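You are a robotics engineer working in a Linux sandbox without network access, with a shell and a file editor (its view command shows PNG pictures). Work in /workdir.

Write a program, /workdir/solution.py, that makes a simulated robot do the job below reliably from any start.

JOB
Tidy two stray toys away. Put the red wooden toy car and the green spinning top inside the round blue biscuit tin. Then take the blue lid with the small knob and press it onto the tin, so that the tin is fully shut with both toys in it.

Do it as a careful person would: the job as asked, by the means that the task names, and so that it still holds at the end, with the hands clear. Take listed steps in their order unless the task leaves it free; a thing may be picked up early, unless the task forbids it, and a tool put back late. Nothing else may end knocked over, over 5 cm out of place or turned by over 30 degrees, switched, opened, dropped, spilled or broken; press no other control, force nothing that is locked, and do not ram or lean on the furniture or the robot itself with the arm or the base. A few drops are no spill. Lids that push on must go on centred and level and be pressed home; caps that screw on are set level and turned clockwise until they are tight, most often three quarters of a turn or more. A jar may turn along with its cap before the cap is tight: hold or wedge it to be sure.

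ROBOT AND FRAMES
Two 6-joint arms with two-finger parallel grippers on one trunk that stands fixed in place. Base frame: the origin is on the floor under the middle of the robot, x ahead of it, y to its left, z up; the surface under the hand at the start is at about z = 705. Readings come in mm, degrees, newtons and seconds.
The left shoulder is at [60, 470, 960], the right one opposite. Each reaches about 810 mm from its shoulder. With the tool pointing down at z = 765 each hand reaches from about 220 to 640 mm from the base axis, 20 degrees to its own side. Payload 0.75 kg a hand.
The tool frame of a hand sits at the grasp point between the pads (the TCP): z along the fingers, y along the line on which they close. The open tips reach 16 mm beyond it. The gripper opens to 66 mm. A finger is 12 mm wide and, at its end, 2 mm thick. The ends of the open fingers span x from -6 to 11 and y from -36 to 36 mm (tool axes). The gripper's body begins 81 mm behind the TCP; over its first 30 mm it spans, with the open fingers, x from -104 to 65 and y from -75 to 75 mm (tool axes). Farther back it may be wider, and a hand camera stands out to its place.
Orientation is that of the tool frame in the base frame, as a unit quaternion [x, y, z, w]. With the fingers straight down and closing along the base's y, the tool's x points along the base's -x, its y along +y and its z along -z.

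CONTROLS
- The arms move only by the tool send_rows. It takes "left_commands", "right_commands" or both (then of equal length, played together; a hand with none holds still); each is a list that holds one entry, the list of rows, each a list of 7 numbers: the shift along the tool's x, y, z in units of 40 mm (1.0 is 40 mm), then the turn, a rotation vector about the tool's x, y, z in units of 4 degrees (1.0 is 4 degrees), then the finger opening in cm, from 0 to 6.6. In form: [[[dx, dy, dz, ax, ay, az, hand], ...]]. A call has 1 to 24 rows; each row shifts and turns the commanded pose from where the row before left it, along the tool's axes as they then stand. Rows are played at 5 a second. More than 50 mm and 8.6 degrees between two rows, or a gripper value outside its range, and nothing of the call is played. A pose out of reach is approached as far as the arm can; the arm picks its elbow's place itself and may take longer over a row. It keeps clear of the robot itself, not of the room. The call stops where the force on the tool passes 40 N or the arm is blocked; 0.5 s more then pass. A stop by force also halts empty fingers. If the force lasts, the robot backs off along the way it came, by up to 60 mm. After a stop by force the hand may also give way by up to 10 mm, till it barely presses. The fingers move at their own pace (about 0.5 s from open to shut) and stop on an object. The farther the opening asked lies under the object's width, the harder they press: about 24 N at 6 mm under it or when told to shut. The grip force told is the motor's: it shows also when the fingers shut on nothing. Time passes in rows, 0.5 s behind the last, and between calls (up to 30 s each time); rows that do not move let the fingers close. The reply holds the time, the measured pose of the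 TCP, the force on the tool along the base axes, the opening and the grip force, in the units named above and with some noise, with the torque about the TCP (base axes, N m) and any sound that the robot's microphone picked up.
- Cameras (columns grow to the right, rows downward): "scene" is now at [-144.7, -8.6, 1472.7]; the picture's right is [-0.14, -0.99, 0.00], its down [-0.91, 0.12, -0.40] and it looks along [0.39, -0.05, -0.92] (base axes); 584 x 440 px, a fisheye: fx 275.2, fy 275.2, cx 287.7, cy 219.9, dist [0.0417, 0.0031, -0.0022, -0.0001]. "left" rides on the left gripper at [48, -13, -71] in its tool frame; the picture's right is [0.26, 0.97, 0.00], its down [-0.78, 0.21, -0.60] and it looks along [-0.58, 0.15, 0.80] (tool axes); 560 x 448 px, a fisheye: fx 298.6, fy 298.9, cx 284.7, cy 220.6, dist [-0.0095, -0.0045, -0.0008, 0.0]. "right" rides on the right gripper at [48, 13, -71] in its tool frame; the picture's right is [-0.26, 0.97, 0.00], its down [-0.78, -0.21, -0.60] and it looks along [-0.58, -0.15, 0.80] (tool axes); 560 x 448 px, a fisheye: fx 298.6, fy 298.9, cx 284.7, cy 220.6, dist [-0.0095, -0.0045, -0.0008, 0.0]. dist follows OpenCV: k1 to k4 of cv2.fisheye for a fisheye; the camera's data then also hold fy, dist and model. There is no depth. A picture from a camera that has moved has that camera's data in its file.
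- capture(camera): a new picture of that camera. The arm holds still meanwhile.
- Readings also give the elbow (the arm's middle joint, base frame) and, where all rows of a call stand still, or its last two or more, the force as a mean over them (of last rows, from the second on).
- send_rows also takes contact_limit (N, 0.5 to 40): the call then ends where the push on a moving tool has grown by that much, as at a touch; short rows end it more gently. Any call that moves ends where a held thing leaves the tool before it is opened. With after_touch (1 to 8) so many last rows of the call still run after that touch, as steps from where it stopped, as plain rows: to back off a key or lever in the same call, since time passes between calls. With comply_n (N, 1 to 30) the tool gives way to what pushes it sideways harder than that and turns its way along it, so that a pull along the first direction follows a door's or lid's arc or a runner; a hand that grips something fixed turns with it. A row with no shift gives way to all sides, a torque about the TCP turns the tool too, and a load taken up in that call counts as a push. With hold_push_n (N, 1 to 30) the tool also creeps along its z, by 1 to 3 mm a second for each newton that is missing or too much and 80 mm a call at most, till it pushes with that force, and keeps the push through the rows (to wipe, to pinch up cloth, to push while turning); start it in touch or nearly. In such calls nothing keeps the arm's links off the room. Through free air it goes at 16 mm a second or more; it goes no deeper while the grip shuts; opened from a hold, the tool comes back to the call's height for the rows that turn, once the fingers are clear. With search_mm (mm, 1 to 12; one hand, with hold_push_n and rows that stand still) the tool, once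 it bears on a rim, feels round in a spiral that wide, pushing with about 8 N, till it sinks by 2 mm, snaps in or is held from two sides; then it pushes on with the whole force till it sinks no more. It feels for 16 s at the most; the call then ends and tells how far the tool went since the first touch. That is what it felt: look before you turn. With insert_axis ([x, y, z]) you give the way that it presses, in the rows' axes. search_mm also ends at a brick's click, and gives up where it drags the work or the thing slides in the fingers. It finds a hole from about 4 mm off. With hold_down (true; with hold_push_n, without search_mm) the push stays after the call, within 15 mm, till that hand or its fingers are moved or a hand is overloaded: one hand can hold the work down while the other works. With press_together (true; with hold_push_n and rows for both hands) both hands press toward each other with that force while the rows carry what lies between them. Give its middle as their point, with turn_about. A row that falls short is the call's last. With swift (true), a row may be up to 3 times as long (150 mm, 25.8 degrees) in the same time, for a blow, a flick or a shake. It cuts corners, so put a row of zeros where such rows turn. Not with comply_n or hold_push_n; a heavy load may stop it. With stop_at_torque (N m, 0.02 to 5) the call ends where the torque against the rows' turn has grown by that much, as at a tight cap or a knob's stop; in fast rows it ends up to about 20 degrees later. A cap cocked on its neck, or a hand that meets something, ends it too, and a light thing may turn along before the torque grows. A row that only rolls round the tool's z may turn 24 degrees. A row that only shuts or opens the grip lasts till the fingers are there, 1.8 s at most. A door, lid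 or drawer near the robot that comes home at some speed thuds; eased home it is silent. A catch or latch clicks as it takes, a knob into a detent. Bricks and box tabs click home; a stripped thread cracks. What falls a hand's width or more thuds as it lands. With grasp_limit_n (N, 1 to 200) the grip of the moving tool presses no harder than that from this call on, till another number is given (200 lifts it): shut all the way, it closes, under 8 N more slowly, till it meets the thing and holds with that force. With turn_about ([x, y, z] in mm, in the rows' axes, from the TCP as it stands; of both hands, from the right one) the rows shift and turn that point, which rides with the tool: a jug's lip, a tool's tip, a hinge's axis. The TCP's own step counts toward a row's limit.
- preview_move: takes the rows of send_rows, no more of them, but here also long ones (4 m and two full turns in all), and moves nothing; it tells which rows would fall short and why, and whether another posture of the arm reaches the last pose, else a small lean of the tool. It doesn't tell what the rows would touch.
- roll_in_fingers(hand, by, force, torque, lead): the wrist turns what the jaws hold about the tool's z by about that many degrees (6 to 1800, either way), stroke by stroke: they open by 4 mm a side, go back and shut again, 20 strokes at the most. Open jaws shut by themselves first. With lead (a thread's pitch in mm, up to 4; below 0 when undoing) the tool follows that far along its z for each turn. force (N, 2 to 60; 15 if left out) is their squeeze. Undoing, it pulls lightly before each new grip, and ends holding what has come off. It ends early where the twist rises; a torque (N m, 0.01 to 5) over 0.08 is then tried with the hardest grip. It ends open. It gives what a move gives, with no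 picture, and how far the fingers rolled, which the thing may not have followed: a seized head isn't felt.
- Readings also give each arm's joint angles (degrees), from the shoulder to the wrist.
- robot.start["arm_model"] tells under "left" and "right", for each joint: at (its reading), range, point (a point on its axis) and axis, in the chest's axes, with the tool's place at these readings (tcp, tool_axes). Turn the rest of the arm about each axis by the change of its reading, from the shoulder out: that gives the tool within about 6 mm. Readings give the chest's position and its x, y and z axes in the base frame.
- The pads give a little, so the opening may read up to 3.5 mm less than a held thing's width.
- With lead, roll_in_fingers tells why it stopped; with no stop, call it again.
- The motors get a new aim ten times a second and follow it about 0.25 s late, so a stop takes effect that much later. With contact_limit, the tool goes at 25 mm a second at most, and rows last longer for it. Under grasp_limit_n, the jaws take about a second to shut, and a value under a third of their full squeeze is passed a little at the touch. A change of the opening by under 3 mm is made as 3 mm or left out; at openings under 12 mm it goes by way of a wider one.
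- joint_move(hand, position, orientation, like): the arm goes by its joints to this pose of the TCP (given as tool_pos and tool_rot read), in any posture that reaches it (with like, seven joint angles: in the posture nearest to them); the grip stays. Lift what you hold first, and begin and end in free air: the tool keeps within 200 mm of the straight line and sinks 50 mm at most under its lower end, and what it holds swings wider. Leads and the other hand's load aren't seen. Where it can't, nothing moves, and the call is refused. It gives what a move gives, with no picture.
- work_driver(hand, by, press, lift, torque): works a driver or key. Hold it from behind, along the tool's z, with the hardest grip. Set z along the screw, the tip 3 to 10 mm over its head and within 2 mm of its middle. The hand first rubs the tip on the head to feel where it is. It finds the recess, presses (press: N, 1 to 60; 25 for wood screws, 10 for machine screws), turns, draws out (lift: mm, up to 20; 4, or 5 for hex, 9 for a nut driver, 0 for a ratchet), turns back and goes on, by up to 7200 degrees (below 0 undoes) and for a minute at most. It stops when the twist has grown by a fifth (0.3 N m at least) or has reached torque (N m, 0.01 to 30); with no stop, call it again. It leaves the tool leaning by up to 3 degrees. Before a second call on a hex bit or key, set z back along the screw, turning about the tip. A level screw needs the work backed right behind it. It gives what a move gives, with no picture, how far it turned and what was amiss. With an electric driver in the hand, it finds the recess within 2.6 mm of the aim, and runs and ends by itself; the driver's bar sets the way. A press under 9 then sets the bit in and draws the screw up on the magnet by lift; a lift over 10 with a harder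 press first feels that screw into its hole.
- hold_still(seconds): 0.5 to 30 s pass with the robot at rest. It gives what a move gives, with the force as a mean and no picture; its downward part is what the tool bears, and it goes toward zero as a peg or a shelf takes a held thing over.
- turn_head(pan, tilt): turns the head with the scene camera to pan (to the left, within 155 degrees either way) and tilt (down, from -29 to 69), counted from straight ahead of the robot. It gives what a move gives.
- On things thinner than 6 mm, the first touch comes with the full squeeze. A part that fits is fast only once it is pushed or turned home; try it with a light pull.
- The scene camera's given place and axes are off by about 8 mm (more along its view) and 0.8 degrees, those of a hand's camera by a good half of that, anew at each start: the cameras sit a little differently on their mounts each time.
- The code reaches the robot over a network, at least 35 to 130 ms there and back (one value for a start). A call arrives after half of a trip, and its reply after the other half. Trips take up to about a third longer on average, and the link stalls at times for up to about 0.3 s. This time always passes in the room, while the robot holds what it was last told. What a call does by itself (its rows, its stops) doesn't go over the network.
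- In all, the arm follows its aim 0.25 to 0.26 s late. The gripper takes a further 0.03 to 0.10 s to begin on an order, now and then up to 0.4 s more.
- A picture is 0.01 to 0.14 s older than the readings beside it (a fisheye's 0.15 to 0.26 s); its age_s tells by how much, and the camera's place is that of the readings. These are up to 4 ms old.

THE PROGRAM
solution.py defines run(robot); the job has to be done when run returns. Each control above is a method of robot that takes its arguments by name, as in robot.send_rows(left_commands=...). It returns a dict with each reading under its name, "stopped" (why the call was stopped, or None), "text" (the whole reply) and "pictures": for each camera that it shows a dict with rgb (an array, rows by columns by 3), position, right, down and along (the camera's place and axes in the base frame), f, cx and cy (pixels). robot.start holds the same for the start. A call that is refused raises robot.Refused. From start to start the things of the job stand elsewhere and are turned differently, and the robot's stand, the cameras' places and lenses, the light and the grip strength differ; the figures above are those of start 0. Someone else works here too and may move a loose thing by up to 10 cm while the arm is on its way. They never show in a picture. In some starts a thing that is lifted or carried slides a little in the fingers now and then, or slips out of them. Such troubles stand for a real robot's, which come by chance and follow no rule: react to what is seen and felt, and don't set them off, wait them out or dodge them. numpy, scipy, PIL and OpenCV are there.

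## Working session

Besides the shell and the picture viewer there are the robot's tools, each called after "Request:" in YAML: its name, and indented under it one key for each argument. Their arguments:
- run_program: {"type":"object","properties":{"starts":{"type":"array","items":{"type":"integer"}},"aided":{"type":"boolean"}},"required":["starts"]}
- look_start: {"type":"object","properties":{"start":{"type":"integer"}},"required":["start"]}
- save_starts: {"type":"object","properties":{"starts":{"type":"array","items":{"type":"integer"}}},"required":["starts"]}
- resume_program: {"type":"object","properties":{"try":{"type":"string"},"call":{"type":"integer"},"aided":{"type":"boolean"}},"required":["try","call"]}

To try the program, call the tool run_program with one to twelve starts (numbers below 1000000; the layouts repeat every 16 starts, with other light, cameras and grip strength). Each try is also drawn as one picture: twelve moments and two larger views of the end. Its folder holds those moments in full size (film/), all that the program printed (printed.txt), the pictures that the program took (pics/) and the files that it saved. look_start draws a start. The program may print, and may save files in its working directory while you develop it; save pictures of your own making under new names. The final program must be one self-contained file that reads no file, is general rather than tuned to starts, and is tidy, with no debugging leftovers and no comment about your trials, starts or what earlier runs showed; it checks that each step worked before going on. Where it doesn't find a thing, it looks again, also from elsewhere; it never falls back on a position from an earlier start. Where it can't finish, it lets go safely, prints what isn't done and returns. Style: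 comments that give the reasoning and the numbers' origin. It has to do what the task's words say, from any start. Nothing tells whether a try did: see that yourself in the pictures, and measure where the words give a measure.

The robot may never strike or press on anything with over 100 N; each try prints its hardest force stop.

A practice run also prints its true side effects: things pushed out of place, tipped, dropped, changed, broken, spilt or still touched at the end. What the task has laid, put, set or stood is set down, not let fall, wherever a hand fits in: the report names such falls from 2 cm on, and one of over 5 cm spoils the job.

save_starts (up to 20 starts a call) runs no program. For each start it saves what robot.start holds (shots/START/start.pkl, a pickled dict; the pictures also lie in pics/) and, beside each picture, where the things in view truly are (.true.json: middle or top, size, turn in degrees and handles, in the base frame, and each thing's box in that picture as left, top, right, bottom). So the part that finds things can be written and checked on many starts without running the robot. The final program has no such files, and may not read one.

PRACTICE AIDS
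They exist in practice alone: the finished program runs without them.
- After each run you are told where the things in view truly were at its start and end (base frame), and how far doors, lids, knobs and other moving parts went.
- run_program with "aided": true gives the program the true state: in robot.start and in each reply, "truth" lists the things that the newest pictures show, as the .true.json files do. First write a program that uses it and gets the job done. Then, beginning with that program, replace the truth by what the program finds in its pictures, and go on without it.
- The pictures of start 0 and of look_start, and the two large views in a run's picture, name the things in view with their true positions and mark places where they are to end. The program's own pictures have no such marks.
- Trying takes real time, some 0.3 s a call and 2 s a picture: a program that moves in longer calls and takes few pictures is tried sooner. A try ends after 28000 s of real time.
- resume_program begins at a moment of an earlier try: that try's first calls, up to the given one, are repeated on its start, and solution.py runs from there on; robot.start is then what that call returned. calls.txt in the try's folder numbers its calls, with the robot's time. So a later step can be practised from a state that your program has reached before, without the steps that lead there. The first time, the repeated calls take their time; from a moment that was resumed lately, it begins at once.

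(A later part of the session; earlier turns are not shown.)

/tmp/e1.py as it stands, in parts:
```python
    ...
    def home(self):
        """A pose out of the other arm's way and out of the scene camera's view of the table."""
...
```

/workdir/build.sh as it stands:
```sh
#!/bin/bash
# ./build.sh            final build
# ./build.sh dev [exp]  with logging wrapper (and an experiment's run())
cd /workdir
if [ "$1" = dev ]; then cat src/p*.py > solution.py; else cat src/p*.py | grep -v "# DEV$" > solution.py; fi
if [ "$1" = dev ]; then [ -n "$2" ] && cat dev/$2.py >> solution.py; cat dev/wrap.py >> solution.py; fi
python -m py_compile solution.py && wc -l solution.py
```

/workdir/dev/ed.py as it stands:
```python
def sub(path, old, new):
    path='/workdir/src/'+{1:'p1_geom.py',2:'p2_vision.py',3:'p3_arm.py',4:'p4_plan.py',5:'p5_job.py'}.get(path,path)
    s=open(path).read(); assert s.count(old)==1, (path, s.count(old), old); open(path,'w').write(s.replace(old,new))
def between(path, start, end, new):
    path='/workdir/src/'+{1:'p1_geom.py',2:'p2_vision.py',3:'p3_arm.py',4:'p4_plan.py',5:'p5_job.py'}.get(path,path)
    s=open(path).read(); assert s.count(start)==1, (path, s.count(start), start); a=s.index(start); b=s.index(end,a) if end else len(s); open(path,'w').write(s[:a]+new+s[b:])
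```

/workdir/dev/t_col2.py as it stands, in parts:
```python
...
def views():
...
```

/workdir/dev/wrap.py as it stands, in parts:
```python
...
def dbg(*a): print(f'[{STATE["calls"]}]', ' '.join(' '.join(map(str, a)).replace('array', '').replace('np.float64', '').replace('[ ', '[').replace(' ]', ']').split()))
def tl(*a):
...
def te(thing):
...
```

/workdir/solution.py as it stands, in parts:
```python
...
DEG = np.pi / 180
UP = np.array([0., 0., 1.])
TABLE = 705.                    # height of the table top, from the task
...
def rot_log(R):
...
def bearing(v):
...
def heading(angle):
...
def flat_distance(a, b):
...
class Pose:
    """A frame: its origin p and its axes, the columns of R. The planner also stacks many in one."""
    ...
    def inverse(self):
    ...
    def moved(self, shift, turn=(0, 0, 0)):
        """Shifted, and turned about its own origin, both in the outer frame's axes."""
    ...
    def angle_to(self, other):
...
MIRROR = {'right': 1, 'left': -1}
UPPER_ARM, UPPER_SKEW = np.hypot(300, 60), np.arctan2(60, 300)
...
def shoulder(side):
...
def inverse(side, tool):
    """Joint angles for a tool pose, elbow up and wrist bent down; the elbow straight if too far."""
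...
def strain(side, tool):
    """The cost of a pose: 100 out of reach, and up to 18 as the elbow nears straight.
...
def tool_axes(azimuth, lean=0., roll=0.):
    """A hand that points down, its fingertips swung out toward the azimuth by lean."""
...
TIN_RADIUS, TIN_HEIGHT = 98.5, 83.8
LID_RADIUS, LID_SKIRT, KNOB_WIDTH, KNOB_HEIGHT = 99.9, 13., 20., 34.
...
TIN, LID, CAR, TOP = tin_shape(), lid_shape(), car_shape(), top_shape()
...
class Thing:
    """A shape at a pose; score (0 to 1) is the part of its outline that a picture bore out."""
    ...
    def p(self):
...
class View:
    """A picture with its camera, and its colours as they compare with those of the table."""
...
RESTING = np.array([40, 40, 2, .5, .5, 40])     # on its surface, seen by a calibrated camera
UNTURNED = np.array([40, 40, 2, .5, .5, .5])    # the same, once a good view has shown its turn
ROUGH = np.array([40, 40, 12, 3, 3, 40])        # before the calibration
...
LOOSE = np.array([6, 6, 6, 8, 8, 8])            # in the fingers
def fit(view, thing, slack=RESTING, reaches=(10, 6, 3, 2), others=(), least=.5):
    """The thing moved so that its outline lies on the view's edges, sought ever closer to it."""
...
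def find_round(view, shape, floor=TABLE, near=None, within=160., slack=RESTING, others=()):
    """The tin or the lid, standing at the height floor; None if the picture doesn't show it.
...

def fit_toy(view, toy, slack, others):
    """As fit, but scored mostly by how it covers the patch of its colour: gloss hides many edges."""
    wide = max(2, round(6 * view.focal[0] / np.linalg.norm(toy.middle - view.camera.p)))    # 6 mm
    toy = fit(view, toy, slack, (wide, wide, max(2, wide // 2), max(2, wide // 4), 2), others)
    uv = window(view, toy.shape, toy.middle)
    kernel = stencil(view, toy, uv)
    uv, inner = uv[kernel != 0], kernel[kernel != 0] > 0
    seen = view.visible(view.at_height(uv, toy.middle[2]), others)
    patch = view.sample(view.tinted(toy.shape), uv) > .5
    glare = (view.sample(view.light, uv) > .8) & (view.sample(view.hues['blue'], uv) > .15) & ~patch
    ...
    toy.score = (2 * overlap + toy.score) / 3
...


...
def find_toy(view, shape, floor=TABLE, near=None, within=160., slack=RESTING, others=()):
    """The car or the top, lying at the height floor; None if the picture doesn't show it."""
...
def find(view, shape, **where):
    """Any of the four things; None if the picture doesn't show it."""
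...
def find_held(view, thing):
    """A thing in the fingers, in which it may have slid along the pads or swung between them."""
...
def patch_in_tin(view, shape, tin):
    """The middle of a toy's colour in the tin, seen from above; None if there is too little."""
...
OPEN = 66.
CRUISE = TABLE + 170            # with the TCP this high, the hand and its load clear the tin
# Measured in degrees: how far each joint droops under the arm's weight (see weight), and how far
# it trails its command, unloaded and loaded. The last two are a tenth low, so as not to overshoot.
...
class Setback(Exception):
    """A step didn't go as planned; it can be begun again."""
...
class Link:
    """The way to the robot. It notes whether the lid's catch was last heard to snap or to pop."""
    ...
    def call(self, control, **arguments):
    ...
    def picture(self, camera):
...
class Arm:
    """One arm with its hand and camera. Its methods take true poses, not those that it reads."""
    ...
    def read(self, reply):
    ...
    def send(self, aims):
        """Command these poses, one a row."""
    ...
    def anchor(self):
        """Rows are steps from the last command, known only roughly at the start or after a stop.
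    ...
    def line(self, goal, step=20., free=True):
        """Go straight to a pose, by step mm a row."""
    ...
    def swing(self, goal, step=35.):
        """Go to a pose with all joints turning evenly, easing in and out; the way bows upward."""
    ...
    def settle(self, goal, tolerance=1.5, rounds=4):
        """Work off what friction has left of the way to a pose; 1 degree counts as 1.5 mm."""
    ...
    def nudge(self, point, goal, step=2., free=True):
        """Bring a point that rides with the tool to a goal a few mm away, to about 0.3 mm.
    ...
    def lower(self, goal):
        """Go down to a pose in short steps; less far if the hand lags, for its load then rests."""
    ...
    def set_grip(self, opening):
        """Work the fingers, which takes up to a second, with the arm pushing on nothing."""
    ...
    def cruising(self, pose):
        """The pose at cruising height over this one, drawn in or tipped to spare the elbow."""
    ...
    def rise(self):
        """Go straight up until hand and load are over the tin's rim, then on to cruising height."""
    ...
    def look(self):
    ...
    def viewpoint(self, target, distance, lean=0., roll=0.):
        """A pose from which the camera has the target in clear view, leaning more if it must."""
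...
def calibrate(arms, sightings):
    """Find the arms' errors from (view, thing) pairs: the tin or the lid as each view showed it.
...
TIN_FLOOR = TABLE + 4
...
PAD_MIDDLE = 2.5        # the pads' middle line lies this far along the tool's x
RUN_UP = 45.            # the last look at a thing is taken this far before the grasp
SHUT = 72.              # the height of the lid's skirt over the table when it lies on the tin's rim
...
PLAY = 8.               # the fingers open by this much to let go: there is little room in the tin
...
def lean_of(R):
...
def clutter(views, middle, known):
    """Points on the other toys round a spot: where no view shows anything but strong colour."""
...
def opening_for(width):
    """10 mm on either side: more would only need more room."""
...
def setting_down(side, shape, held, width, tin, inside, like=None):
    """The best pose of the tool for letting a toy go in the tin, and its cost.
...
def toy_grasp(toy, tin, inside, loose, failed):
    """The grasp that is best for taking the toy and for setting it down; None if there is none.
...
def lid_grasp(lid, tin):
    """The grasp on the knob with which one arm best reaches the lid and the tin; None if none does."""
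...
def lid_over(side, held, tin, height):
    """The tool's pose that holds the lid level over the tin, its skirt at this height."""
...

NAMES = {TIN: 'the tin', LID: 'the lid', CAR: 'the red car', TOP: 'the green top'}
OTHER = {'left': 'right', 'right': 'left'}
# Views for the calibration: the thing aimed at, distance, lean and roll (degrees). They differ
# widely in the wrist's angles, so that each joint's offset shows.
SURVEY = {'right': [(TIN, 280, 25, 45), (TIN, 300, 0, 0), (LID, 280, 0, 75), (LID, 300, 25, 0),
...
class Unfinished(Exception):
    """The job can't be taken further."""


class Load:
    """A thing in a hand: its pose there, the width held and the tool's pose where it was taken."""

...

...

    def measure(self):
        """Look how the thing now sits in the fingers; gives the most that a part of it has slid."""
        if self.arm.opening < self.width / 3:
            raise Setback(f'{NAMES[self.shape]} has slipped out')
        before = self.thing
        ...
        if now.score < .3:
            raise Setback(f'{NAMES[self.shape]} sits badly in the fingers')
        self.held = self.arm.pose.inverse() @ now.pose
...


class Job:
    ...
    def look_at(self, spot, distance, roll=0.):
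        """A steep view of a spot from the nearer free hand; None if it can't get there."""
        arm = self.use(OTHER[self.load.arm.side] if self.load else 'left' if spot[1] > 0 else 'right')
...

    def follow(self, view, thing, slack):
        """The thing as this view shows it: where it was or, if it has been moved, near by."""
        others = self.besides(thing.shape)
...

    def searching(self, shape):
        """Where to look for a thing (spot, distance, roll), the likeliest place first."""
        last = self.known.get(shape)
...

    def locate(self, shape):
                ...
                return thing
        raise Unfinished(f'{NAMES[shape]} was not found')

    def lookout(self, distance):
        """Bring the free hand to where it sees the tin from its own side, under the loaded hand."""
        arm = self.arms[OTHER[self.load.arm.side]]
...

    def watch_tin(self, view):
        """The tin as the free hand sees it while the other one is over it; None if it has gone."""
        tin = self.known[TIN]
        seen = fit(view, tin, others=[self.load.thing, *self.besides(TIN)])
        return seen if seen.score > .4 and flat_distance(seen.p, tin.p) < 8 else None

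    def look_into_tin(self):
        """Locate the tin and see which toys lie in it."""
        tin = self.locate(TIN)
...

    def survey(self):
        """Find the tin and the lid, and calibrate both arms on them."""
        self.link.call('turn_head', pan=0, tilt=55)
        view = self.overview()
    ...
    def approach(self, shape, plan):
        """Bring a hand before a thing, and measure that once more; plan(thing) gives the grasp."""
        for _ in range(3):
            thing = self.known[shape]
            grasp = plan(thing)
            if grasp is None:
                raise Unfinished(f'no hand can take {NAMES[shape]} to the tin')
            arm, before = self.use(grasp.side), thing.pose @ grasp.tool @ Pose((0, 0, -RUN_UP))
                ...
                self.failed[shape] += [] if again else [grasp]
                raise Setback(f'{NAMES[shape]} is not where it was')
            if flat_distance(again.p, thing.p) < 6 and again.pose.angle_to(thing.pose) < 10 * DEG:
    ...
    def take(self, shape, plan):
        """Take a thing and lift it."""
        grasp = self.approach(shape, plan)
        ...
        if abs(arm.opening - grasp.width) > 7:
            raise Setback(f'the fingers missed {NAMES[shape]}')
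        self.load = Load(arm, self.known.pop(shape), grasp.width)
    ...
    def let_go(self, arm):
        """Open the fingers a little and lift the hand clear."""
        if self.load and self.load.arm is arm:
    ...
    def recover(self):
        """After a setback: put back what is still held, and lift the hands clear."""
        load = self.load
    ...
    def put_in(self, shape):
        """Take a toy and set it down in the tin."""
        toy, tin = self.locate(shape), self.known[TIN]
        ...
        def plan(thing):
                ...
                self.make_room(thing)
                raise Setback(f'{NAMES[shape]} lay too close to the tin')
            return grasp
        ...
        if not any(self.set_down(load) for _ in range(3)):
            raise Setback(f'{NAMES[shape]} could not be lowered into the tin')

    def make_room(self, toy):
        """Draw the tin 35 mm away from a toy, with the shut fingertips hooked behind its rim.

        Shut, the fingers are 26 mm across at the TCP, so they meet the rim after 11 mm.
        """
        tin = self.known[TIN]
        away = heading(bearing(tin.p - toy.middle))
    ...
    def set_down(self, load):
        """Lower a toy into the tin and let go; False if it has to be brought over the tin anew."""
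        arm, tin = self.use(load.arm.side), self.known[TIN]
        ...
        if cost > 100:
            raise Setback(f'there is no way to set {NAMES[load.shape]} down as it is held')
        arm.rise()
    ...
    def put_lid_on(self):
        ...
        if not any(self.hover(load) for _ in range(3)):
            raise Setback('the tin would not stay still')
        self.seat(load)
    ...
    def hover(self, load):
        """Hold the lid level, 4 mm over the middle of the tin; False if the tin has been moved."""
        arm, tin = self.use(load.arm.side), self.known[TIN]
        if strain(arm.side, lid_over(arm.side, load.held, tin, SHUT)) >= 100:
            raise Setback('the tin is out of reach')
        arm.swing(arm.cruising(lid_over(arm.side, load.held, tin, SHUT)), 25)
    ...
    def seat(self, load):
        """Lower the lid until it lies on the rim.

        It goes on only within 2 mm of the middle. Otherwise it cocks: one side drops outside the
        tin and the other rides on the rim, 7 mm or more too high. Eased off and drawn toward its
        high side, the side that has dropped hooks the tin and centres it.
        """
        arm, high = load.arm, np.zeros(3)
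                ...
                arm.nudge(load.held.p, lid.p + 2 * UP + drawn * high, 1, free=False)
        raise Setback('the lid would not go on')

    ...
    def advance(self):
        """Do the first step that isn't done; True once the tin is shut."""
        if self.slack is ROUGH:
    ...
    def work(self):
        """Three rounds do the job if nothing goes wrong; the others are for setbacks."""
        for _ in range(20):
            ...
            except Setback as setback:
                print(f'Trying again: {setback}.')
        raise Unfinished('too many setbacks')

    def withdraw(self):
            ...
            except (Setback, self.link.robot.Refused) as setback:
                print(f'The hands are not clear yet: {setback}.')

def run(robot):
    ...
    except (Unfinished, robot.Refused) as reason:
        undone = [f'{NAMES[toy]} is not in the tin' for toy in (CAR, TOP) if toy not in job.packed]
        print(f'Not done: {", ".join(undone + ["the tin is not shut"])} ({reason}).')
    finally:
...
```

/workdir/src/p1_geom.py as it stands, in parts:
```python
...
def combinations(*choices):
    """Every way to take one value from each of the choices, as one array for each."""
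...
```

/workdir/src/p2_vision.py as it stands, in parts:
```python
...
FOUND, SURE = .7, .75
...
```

```bash
cd /workdir && cat > src/p5_job.py <<'E'


# ---------------------------------------------------------------- the job

NAMES = {TIN: 'the tin', LID: 'the lid', CAR: 'the red car', TOP: 'the green top'}
TOYS = (CAR, TOP)       # the bigger one first, while the tin is empty
OTHER = {'left': 'right', 'right': 'left'}
# Views for the calibration: the thing aimed at, distance, lean and roll (degrees). They differ
# widely in the wrist's angles, so that each joint's offset shows.
SURVEY = {'right': [(TIN, 280, 25, 45), (TIN, 300, 0, 0), (LID, 280, 0, 75), (LID, 300, 25, 0),
                    (LID, 280, 0, -75), (TIN, 280, 15, -50)],
          'left': [(TIN, 280, 20, 60), (TIN, 330, 8, 0), (TIN, 280, 30, 10), (TIN, 280, 20, -70),
                   (TIN, 250, 8, -30)]}
# Views aimed at these spots cover all of the table that the arms can reach.
SWEEP = combinations((340, 520), range(-440, 441, 220), [TABLE]).T
CLOSE = 250.            # from this distance a camera takes in the whole tin, at under 1 mm a pixel


class Unfinished(Exception):
    """The job can't be taken further."""


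class Load:
    """A thing in a hand: its pose there, the width held and the tool's pose where it was taken."""

    def __init__(self, arm, thing, width):
        self.arm, self.shape, self.width, self.home = arm, thing.shape, width, arm.pose
        self.held = arm.pose.inverse() @ thing.pose

    @property
    def thing(self):
        return Thing(self.shape, self.arm.pose @ self.held)

    @property
    def lost(self):
        """Fingers that are told to shut close fully once the thing has left them."""
        return self.arm.opening < self.width / 3

    def measure(self):
        """Look how the thing now sits in the fingers; gives the most that a part of it has slid."""
        if self.lost:
            raise Setback(f'{NAMES[self.shape]} has slipped out')
        before = self.thing
        now = find_held(self.arm.look(), before)
        dbg('held', now.p - before.p, rot_log(now.pose.R @ before.pose.R.T) / DEG, round(now.score, 2), self.arm.opening)  # DEV
        if now.score < .3:      # from so close, half of its outline or more should fit
            raise Setback(f'{NAMES[self.shape]} sits badly in the fingers')
        self.held = self.arm.pose.inverse() @ now.pose
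        return np.linalg.norm(now.skin - before.skin, axis=1).max()


class Job:
    """What is known of the scene, and the steps. A step that goes wrong raises a Setback."""

    def __init__(self, robot):
        self.link = Link(robot)
        self.arms = {side: Arm(self.link, side) for side in MIRROR}
        self.out = set(MIRROR)  # the sides whose arms aren't parked
        self.slack = ROUGH      # until the arms are calibrated
        self.known = {}         # each thing where it was last seen or let go
        self.packed = set()     # the toys that were seen in the tin
        self.views = []         # the views of the thing that was last located
        self.load = None
        self.failed = {shape: [] for shape in NAMES}    # the grasps that have come to nothing

    # ---- keeping the arms out of each other's way

    def park(self, *sides):
        for side in sorted(self.out.intersection(sides)):
            arm = self.arms[side]
            arm.rise()
            arm.swing(arm.parked)
            arm.anchor()
            self.out.remove(side)

    def use(self, side):
        self.park(OTHER[side])
        self.out.add(side)
        return self.arms[side]

    # ---- finding things

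    def besides(self, shape):
        return [thing for thing in self.known.values() if thing.shape is not shape]

    @property
    def inside(self):
        return [self.known[toy] for toy in TOYS if toy in self.packed]

    def overview(self):
        self.park(*MIRROR)
        return View(self.link.picture('scene'))

    def look_at(self, spot, distance, roll=0.):
        """A steep view of a spot from the nearer free hand; None if it can't get there."""
        nearer = 'left' if spot[1] > 0 else 'right'
        arm = self.use(OTHER[self.load.arm.side] if self.load else nearer)
        pose = arm.viewpoint(spot, distance, 0, roll * DEG)
        if pose is None:
            return None
        arm.rise()
        arm.swing(arm.cruising(pose))
        return arm.look()

    def follow(self, view, thing, slack):
        """The thing as this view shows it: where it was or, if it has been moved, near by."""
        others = self.besides(thing.shape)
        again = (fit_toy if thing.shape in TOYS else fit)(view, thing, slack, others=others)
        if min(again.score, thing.score) > SURE:        # a doubtful match is not built on
            return again
        return find(view, thing.shape, near=thing.p, slack=self.slack, others=others)

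    def searching(self, shape):
        """Where to look for a thing (spot, distance, roll), the likeliest place first."""
        last = self.known.get(shape)
        if last:
            yield last.middle, CLOSE, 0
        last = find(self.overview(), shape, slack=ROUGH, others=self.besides(shape)) or last
        if last:
            yield from ((last.middle, 300, roll) for roll in (0, 70, -70))
        first = last.p if last else SWEEP.mean(0)
        for spot in SWEEP[np.argsort(flat_distance(SWEEP, first))]:
            yield spot, 330, 0

    def locate(self, shape):
        """Find a thing anew, and measure it in a close view that is aimed at it."""
        for spot, distance, roll in self.searching(shape):
            view = self.look_at(spot, distance, roll)
            thing = view and find(view, shape, slack=self.slack, others=self.besides(shape))
            self.views = [view]
            if thing and (distance > CLOSE or flat_distance(thing.middle, spot) > 40):
                self.views.append(self.look_at(thing.middle, CLOSE, roll) or view)
                thing = self.follow(self.views[1], thing, self.slack)
            dbg('locate', NAMES[shape], spot, thing and (thing.middle, round(thing.score, 2)), te(thing))  # DEV
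            if thing:
                self.known[shape] = thing
                return thing
        raise Unfinished(f'{NAMES[shape]} was not found')

    def lookout(self, distance):
        """Bring the free hand to where it sees the tin from its own side, under the loaded hand."""
        arm = self.arms[OTHER[self.load.arm.side]]
        self.out.add(arm.side)
        arm.rise()
        arm.swing(arm.viewpoint(self.known[TIN].middle, distance, 28 * DEG) or arm.pose)
        return arm

    def watch_tin(self, view):
        """The tin as the free hand sees it while the other one is over it; None if it has gone.

        The loaded hand may hide half of it, and the two arms agree to within about 4 mm.
        """
        tin = self.known[TIN]
        seen = fit(view, tin, others=[self.load.thing, *self.besides(TIN)])
        dbg('watch', seen.p - tin.p, round(seen.score, 2), te(seen))  # DEV
        return seen if seen.score > .4 and flat_distance(seen.p, tin.p) < 8 else None

    def look_into_tin(self):
        """Locate the tin and see which toys lie in it."""
        tin = self.locate(TIN)
        view, self.packed = self.views[-1], set()
        for shape in TOYS:
            spot = patch_in_tin(view, shape, tin)
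            if spot is None:
                continue
            self.packed.add(shape)
            toy = find_toy(view, shape, TIN_FLOOR, tin.p, TIN_RADIUS, others=self.besides(shape))
            dbg('in tin', NAMES[shape], spot - tin.p, toy and (toy.middle - tin.p, round(toy.score, 2)))  # DEV
            if toy is None:     # it leans on something: only its place is known
                toy = self.known.get(shape) or Thing(shape, shape.rests[0])
                toy = Thing(shape, toy.pose.moved(spot - toy.middle))
            self.known[shape] = toy

    def survey(self):
        """Find the tin and the lid, and calibrate both arms on them."""
        self.link.call('turn_head', pan=0, tilt=55)     # this puts the table in the view's middle
        view = self.overview()
        for shape in NAMES:
            thing = find(view, shape, slack=ROUGH, others=self.besides(shape))
            dbg('scene', NAMES[shape], thing and (thing.middle, round(thing.score, 2)), te(thing))  # DEV
            if thing:
                self.known[shape] = thing
            elif shape not in TOYS:
                self.locate(shape)
        sightings = []
        for side in MIRROR:
            arm = self.use(side)
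            for aim, distance, lean, roll in SURVEY[side]:
                pose = arm.viewpoint(self.known[aim].p + 40 * UP, distance, lean * DEG, roll * DEG)
                if pose is None:
                    continue
                arm.swing(pose)
                view = arm.look()
                tin = find_round(view, TIN, near=self.known[TIN].p, slack=ROUGH)
                lid = find_round(view, LID, near=self.known[LID].p, slack=ROUGH,
                                 others=[tin or self.known[TIN]])
                sightings += [(view, thing) for thing in (tin, lid) if thing and thing.score > FOUND]
        self.known[TIN], self.known[LID] = calibrate(self.arms, sightings)
        dbg('survey', len(sightings), te(self.known[TIN]), te(self.known[LID]))  # DEV
        self.slack = RESTING

    # ---- taking and letting go

    def approach(self, shape, plan):
        """Bring a hand before a thing, and measure that once more; plan(thing) gives the grasp.

        A thing that has shifted by more than the planned room allows for is planned for again;
        one that has been moved well away is located anew, with what now lies round it.
        """
        for _ in range(3):
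            thing = self.known[shape]
            grasp = plan(thing)
            if grasp is None:
                raise Unfinished(f'no hand can take {NAMES[shape]} to the tin')
            arm, before = self.use(grasp.side), thing.pose @ grasp.tool @ Pose((0, 0, -RUN_UP))
            arm.rise()
            arm.grip = opening_for(grasp.width)
            arm.swing(arm.cruising(before))
            arm.line(before)
            again = self.follow(arm.look(), thing, UNTURNED)
            dbg('last look', round(grasp.cost), again and (again.p - thing.p, round(again.pose.angle_to(thing.pose) / DEG), round(again.score, 2)))  # DEV
            self.known[shape] = again or thing
            if again is None:       # it may only be hard to see from this side
                self.failed[shape].append(grasp)
            if again is None or flat_distance(again.p, thing.p) > 25:
                raise Setback(f'{NAMES[shape]} is not where it was')
            if flat_distance(again.p, thing.p) < 6 and again.pose.angle_to(thing.pose) < 10 * DEG:
                break
        return grasp

    def take(self, shape, plan):
        """Take a thing and lift it."""
        grasp = self.approach(shape, plan)
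        self.failed[shape].append(grasp)        # this counts only if it has to be taken again
        arm, tool = self.arms[grasp.side], self.known[shape].pose @ grasp.tool
        for short in (30, 10):
            arm.line(tool @ Pose((0, 0, -short)), 6)
            arm.settle(tool @ Pose((0, 0, -short)), 2, 3)
        arm.line(tool, 3)
        arm.settle(tool, 3.5, 1)
        arm.set_grip(0)
        dbg('gripped', arm.side, arm.opening, arm.pose.p - tool.p, 'lean', round(lean_of(tool.R) / DEG), 'bend', round((arm.q[2] - UPPER_SKEW) / DEG))  # DEV
        if abs(arm.opening - grasp.width) > 7:  # twice what the pads may give
            raise Setback(f'the fingers missed {NAMES[shape]}')
        self.load = Load(arm, self.known.pop(shape), grasp.width)
        arm.line(arm.pose.moved(20 * UP), 7, free=False)
        arm.rise()
        self.load.measure()
        return self.load

    def let_go(self, arm):
        """Open the fingers a little and lift the hand clear."""
        if self.load and self.load.arm is arm:
            self.known[self.load.shape], self.load = self.load.thing, None
        arm.set_grip(min(OPEN, arm.opening + PLAY + 1))
        arm.line(arm.pose.moved(20 * UP), 7, free=False)
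        arm.rise()
        arm.grip = OPEN

    def recover(self):
        """After a setback: put back what is still held, and lift the hands clear."""
        load = self.load
        if load:
            load.arm.set_grip(0)
            if load.lost:       # the search for it begins below the hand
                self.known[load.shape] = Thing(load.shape, Pose((*load.thing.middle[:2], TABLE)))
                self.load = None
            else:
                arm = self.use(load.arm.side)
                arm.rise()
                arm.swing(arm.cruising(load.home), CARRYING)
                arm.line(load.home.moved(30 * UP))
                arm.lower(load.home)
                self.let_go(arm)
        for arm in self.arms.values():
            if arm.pose.p[2] < CRUISE - 10:
                self.let_go(arm)
            arm.grip = OPEN

    # ---- the toys

    def put_in(self, shape):
        """Take a toy and set it down in the tin."""
        toy, tin = self.locate(shape), self.known[TIN]
        if flat_distance(toy.middle, tin.p) < TIN_RADIUS:
            self.packed.add(shape)
            return
        loose = np.vstack([clutter(self.views, toy.p, list(self.known.values())),
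                           *(thing.skin for thing in self.besides(shape) if thing is not tin)])

        def plan(thing):
            grasp = toy_grasp(thing, tin, self.inside, loose, self.failed[shape])
            # The hand's body reaches 75 mm to either side, so that near the wall it may not fit.
            if grasp is None and flat_distance(thing.middle, tin.p) < TIN_RADIUS + 75:
                self.make_room(thing)
                raise Setback(f'{NAMES[shape]} lay too close to the tin')
            return grasp
        load = self.take(shape, plan)
        if not any(self.set_down(load) for _ in range(3)):
            raise Setback(f'{NAMES[shape]} could not be lowered into the tin')

    def make_room(self, toy):
        """Draw the tin 35 mm away from a toy, with the shut fingertips hooked behind its rim.

        Shut, the fingers are 26 mm across at the TCP: put in 25 mm from the wall's outside, they
        meet it after 11 mm.
        """
        tin = self.known[TIN]
        away = heading(bearing(tin.p - toy.middle))
        spot = tin.p + (TIN_RADIUS - 25) * away + TIN_HEIGHT * UP
        side = min(MIRROR, key=lambda side: flat_distance(spot + 46 * away, shoulder(side)))
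        arm, tool = self.use(side), Pose(spot, tool_axes(bearing(spot - shoulder(side)), 10 * DEG))
        arm.rise()
        arm.grip = 0
        arm.swing(arm.cruising(tool))
        arm.line(tool.moved(30 * UP))
        arm.settle(tool.moved(30 * UP), 3, 2)
        for way in (0, 11 + 35, 30):        # in, along, and back off the wall
            arm.line(tool.moved(way * away), 5, free=False)
        arm.rise()

    def set_down(self, load):
        """Lower a toy into the tin and let go; False if it has to be brought over the tin anew."""
        arm, tin = self.use(load.arm.side), self.known[TIN]

        def plan(like=None):
            return setting_down(arm.side, load.shape, load.held, load.width, tin, self.inside, like)
        tool, cost = plan()
        dbg('place', round(min(cost, 999)), tool and (round(lean_of(tool.R) / DEG), (tool @ load.held).p - tin.p, 'bend', round((inverse(arm.side, tool)[2] - UPPER_SKEW) / DEG)))  # DEV
        if cost > 100:
            raise Setback(f'there is no way to set {NAMES[load.shape]} down as it is held')
        arm.rise()
        arm.swing(arm.cruising(tool), CARRYING)
        watcher = self.lookout(450)     # 100 mm clear of the loaded hand, however that is turned
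        for height in (105, 45):        # just over the rim, and half way down
            arm.line(tool.moved(height * UP), 12)
            arm.settle(tool.moved(height * UP), 3, 2)
            if not self.watch_tin(watcher.look()):
                arm.rise()
                self.look_into_tin()
                return False
            if load.measure() > 4:      # it has slid by more than the planned room allows for
                tool, cost = plan(like=tool)
                dbg('slid', round(min(cost, 999)))  # DEV
                if cost > 60:
                    return False
        arm.line(tool.moved(15 * UP), 8)
        arm.lower(tool)
        dbg('down', arm.pose.p - tool.p, arm.force)  # DEV
        self.let_go(arm)
        return True

    # ---- the lid

    def put_lid_on(self):
        """Take the lid, seat it and press it home."""
        self.locate(LID)
        load = self.take(LID, lambda lid: lid_grasp(lid, self.known[TIN]))
        if not any(self.hover(load) for _ in range(3)):
            raise Setback('the tin would not stay still')
        self.seat(load)
        self.known[LID], self.load = load.thing, None
        self.press(load.arm)
        # Each camera shows a shut lid within 4 mm of its height and 2.5 degrees of level.
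        shut = Thing(LID, Pose(self.known[TIN].p + SHUT * UP))
        seen = [fit(arm.look(), shut, LOOSE) for arm in self.arms.values()]
        dbg('end', [(round(lid.p[2] - shut.p[2], 1), round(lean_of(-lid.pose.R) / DEG, 1)) for lid in seen], self.link.latched, tl())  # DEV
        level = all(lid.score > .4 and lid.p[2] < shut.p[2] + 6 and lean_of(-lid.pose.R) < 3.5 * DEG
                    for lid in seen)
        if not (level and self.link.latched):
            raise Setback('the lid is not shut')

    def hover(self, load):
        """Hold the lid level, 4 mm over the middle of the tin; False if the tin has been moved."""
        arm, tin = self.use(load.arm.side), self.known[TIN]
        if strain(arm.side, lid_over(arm.side, load.held, tin, SHUT)) >= 100:
            raise Setback('the tin is out of reach')
        arm.swing(arm.cruising(lid_over(arm.side, load.held, tin, SHUT)), CARRYING)
        watcher = self.lookout(350)
        for gap in (35, 14):            # at the last, the rim still shows under the lid
            tool = lid_over(arm.side, load.held, tin, TIN_HEIGHT + gap)
            arm.line(tool, 8)
            arm.settle(tool, 2, 3)
            load.measure()
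            view = watcher.look()
            seen = self.watch_tin(view)
            if not seen:
                self.locate(TIN)
                return False
        # The watcher's own error drops out of the offset between the lid and the tin that it sees.
        offset = fit(view, load.thing, LOOSE).p - seen.p
        middle = load.thing.p - offset
        dbg('offset', offset, 'kin', load.thing.p - tin.p, tl())  # DEV
        for gap in (10, 7, 4, 4, 4, 4, 4):
            if gap > 4 or flat_distance(load.thing.p, middle) > .6:
                arm.nudge(load.held.p, (*middle[:2], TABLE + TIN_HEIGHT + gap))
        watcher.look(); dbg('hover', load.thing.p - middle, tl())  # DEV
        return True

    def seat(self, load):
        """Lower the lid until it lies on the rim.

        It goes on only within 2 mm of the middle. Otherwise it cocks: one side drops outside the
        tin and the other rides on the rim, 7 mm or more too high. Eased off and drawn toward its
        high side, the side that has dropped hooks the tin and centres it.
        """
        arm, high = load.arm, np.zeros(3)
        for _ in range(5):
            arm.nudge(load.held.p, (*(load.thing.p + 4 * high)[:2], TABLE + SHUT - 2), free=False)
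            load.measure()
            lid = load.thing
            dbg('low', lid.p - self.known[TIN].p, lid.pose.R[:2, 2] / DEG, arm.force, tl())  # DEV
            if self.link.latched or lid.p[2] < TABLE + SHUT + 4:
                return
            high = -heading(bearing(lid.pose.R[:, 2]))
            for drawn in (0, 7, 7):
                arm.nudge(load.held.p, lid.p + 2 * UP + drawn * high, 1, free=False)
        raise Setback('the lid would not go on')

    def press(self, arm):
        """Press the lid until it snaps, then lift the hand.

        The open fingers press on either side of the knob, so that they can't pull the lid off
        again. Each step of 2 mm adds about 4 N; the last stays short of the robot's stop at 40 N.
        """
        arm.set_grip(2 * KNOB_WIDTH)
        for _ in range(20):
            dbg('press', arm.pose.p - self.known[TIN].p, arm.force, self.link.latched)  # DEV
            if np.linalg.norm(arm.force) > (20 if self.link.latched else 31):
                break
            arm.send([arm.aim.moved(-2 * UP)] * 2)
        arm.line(arm.pose.moved(20 * UP), 7, free=False)
        arm.rise()

    # ---- the whole

    def advance(self):
        """Do the first step that isn't done; True once the tin is shut."""
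        if self.slack is ROUGH:
            self.survey()
        if len(self.packed) < len(TOYS):
            self.look_into_tin()
        for shape in TOYS:
            if shape not in self.packed:
                self.put_in(shape)
                return False
        self.put_lid_on()
        return True

    def work(self):
        """Three rounds do the job if nothing goes wrong; the others are for setbacks."""
        for _ in range(20):
            try:
                self.recover()
                if self.advance():
                    return
            except Setback as setback:
                print(f'Trying again: {setback}.')
        raise Unfinished('too many setbacks')

    def withdraw(self):
        """Put back whatever is held and park both arms."""
        for _ in range(3):
            try:
                self.recover()
                self.park(*MIRROR)
                return
            except (Setback, self.link.robot.Refused) as setback:
                print(f'The hands are not clear yet: {setback}.')


def run(robot):
    job = Job(robot)
    try:
        job.work()
    except (Unfinished, robot.Refused) as reason:
        undone = [f'{NAMES[toy]} is not in the tin' for toy in TOYS if toy not in job.packed]
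        print(f'Not done: {", ".join(undone + ["the tin is not shut"])} ({reason}).')
    finally:
        job.withdraw()
E
python3 - <<'E'
import sys; sys.path.insert(0,'dev')
from ed import *
sub(3,'''# Measured in degrees: how far''','''CARRYING = 25.                  # mm a row: a loaded hand moves a little slower than an empty one
# Measured in degrees: how far''')
sub(2,'def fit_toy(view, toy, slack, others):','def fit_toy(view, toy, slack, others):')
E
./build.sh;  awk 'length>100{print FNR": "$0}' solution.py; cat > dev/lint.py <<'E'
import ast,builtins,collections
s=open('/workdir/solution.py').read(); t=ast.parse(s)
loads=collections.Counter(n.id for n in ast.walk(t) if isinstance(n,ast.Name) and isinstance(n.ctx,ast.Load))
attrs=collections.Counter(n.attr for n in ast.walk(t) if isinstance(n,ast.Attribute) and isinstance(n.ctx,ast.Load))
top=set()
for n in t.body:
    if isinstance(n,(ast.FunctionDef,ast.ClassDef)): top.add(n.name)
    elif isinstance(n,ast.Assign): top|={m.id for x in n.targets for m in ast.walk(x) if isinstance(m,ast.Name)}
    elif isinstance(n,(ast.Import,ast.ImportFrom)): top|={(a.asname or a.name) for a in n.names}
print('unused top',[n for n in top if not loads[n] and n!='run'])
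print('unused methods',[f.name for c in t.body if isinstance(c,ast.ClassDef) for f in c.body if isinstance(f,ast.FunctionDef) and not f.name.startswith('__') and not attrs[f.name]])
print('unused attrs',{n.attr for n in ast.walk(t) if isinstance(n,ast.Attribute) and isinstance(n.ctx,ast.Store) and not attrs[n.attr]})
fs=[f for n in t.body for f in ([n] if isinstance(n,ast.FunctionDef) else [m for m in n.body if isinstance(m,ast.FunctionDef)] if isinstance(n,ast.ClassDef) else [])]
for f in fs:
    st={n.id for n in ast.walk(f) if isinstance(n,ast.Name) and isinstance(n.ctx,ast.Store)}|{a.arg for a in ast.walk(f) if isinstance(a,ast.arg)}|{g.name for g in ast.walk(f) if isinstance(g,ast.FunctionDef) and g is not f}|{h.name for h in ast.walk(f) if isinstance(h,ast.ExceptHandler) and h.name}
    ld={n.id for n in ast.walk(f) if isinstance(n,ast.Name) and isinstance(n.ctx,ast.Load)}
    if st-ld-{'_','self'}: print(f.name,'unused',st-ld-{'_','self'})
    if ld-st-top-set(dir(builtins)): print(f.name,'UNDEFINED',ld-st-top-set(dir(builtins)))
E
python3 dev/lint.py
```

```text
1708 solution.py
1436:                 sightings += [(view, thing) for thing in (tin, lid) if thing and thing.score > FOUND]
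unused top []
unused methods []
unused attrs set()
```

```bash
cd /workdir && python3 - <<'E'
import sys; sys.path.insert(0,'dev')
from ed import *
sub(5,'''[(view, thing) for thing in (tin, lid) if thing and thing.score > FOUND]''','''[(view, t) for t in (tin, lid) if t and t.score > FOUND]''')
sub(5,'''        if min(again.score, thing.score) > SURE:        # a doubtful match is not built on
''','''        if again.score > FOUND and thing.score > SURE:      # a doubtful match is not built on
''')
E
./build.sh dev
```

```text
1780 solution.py
```

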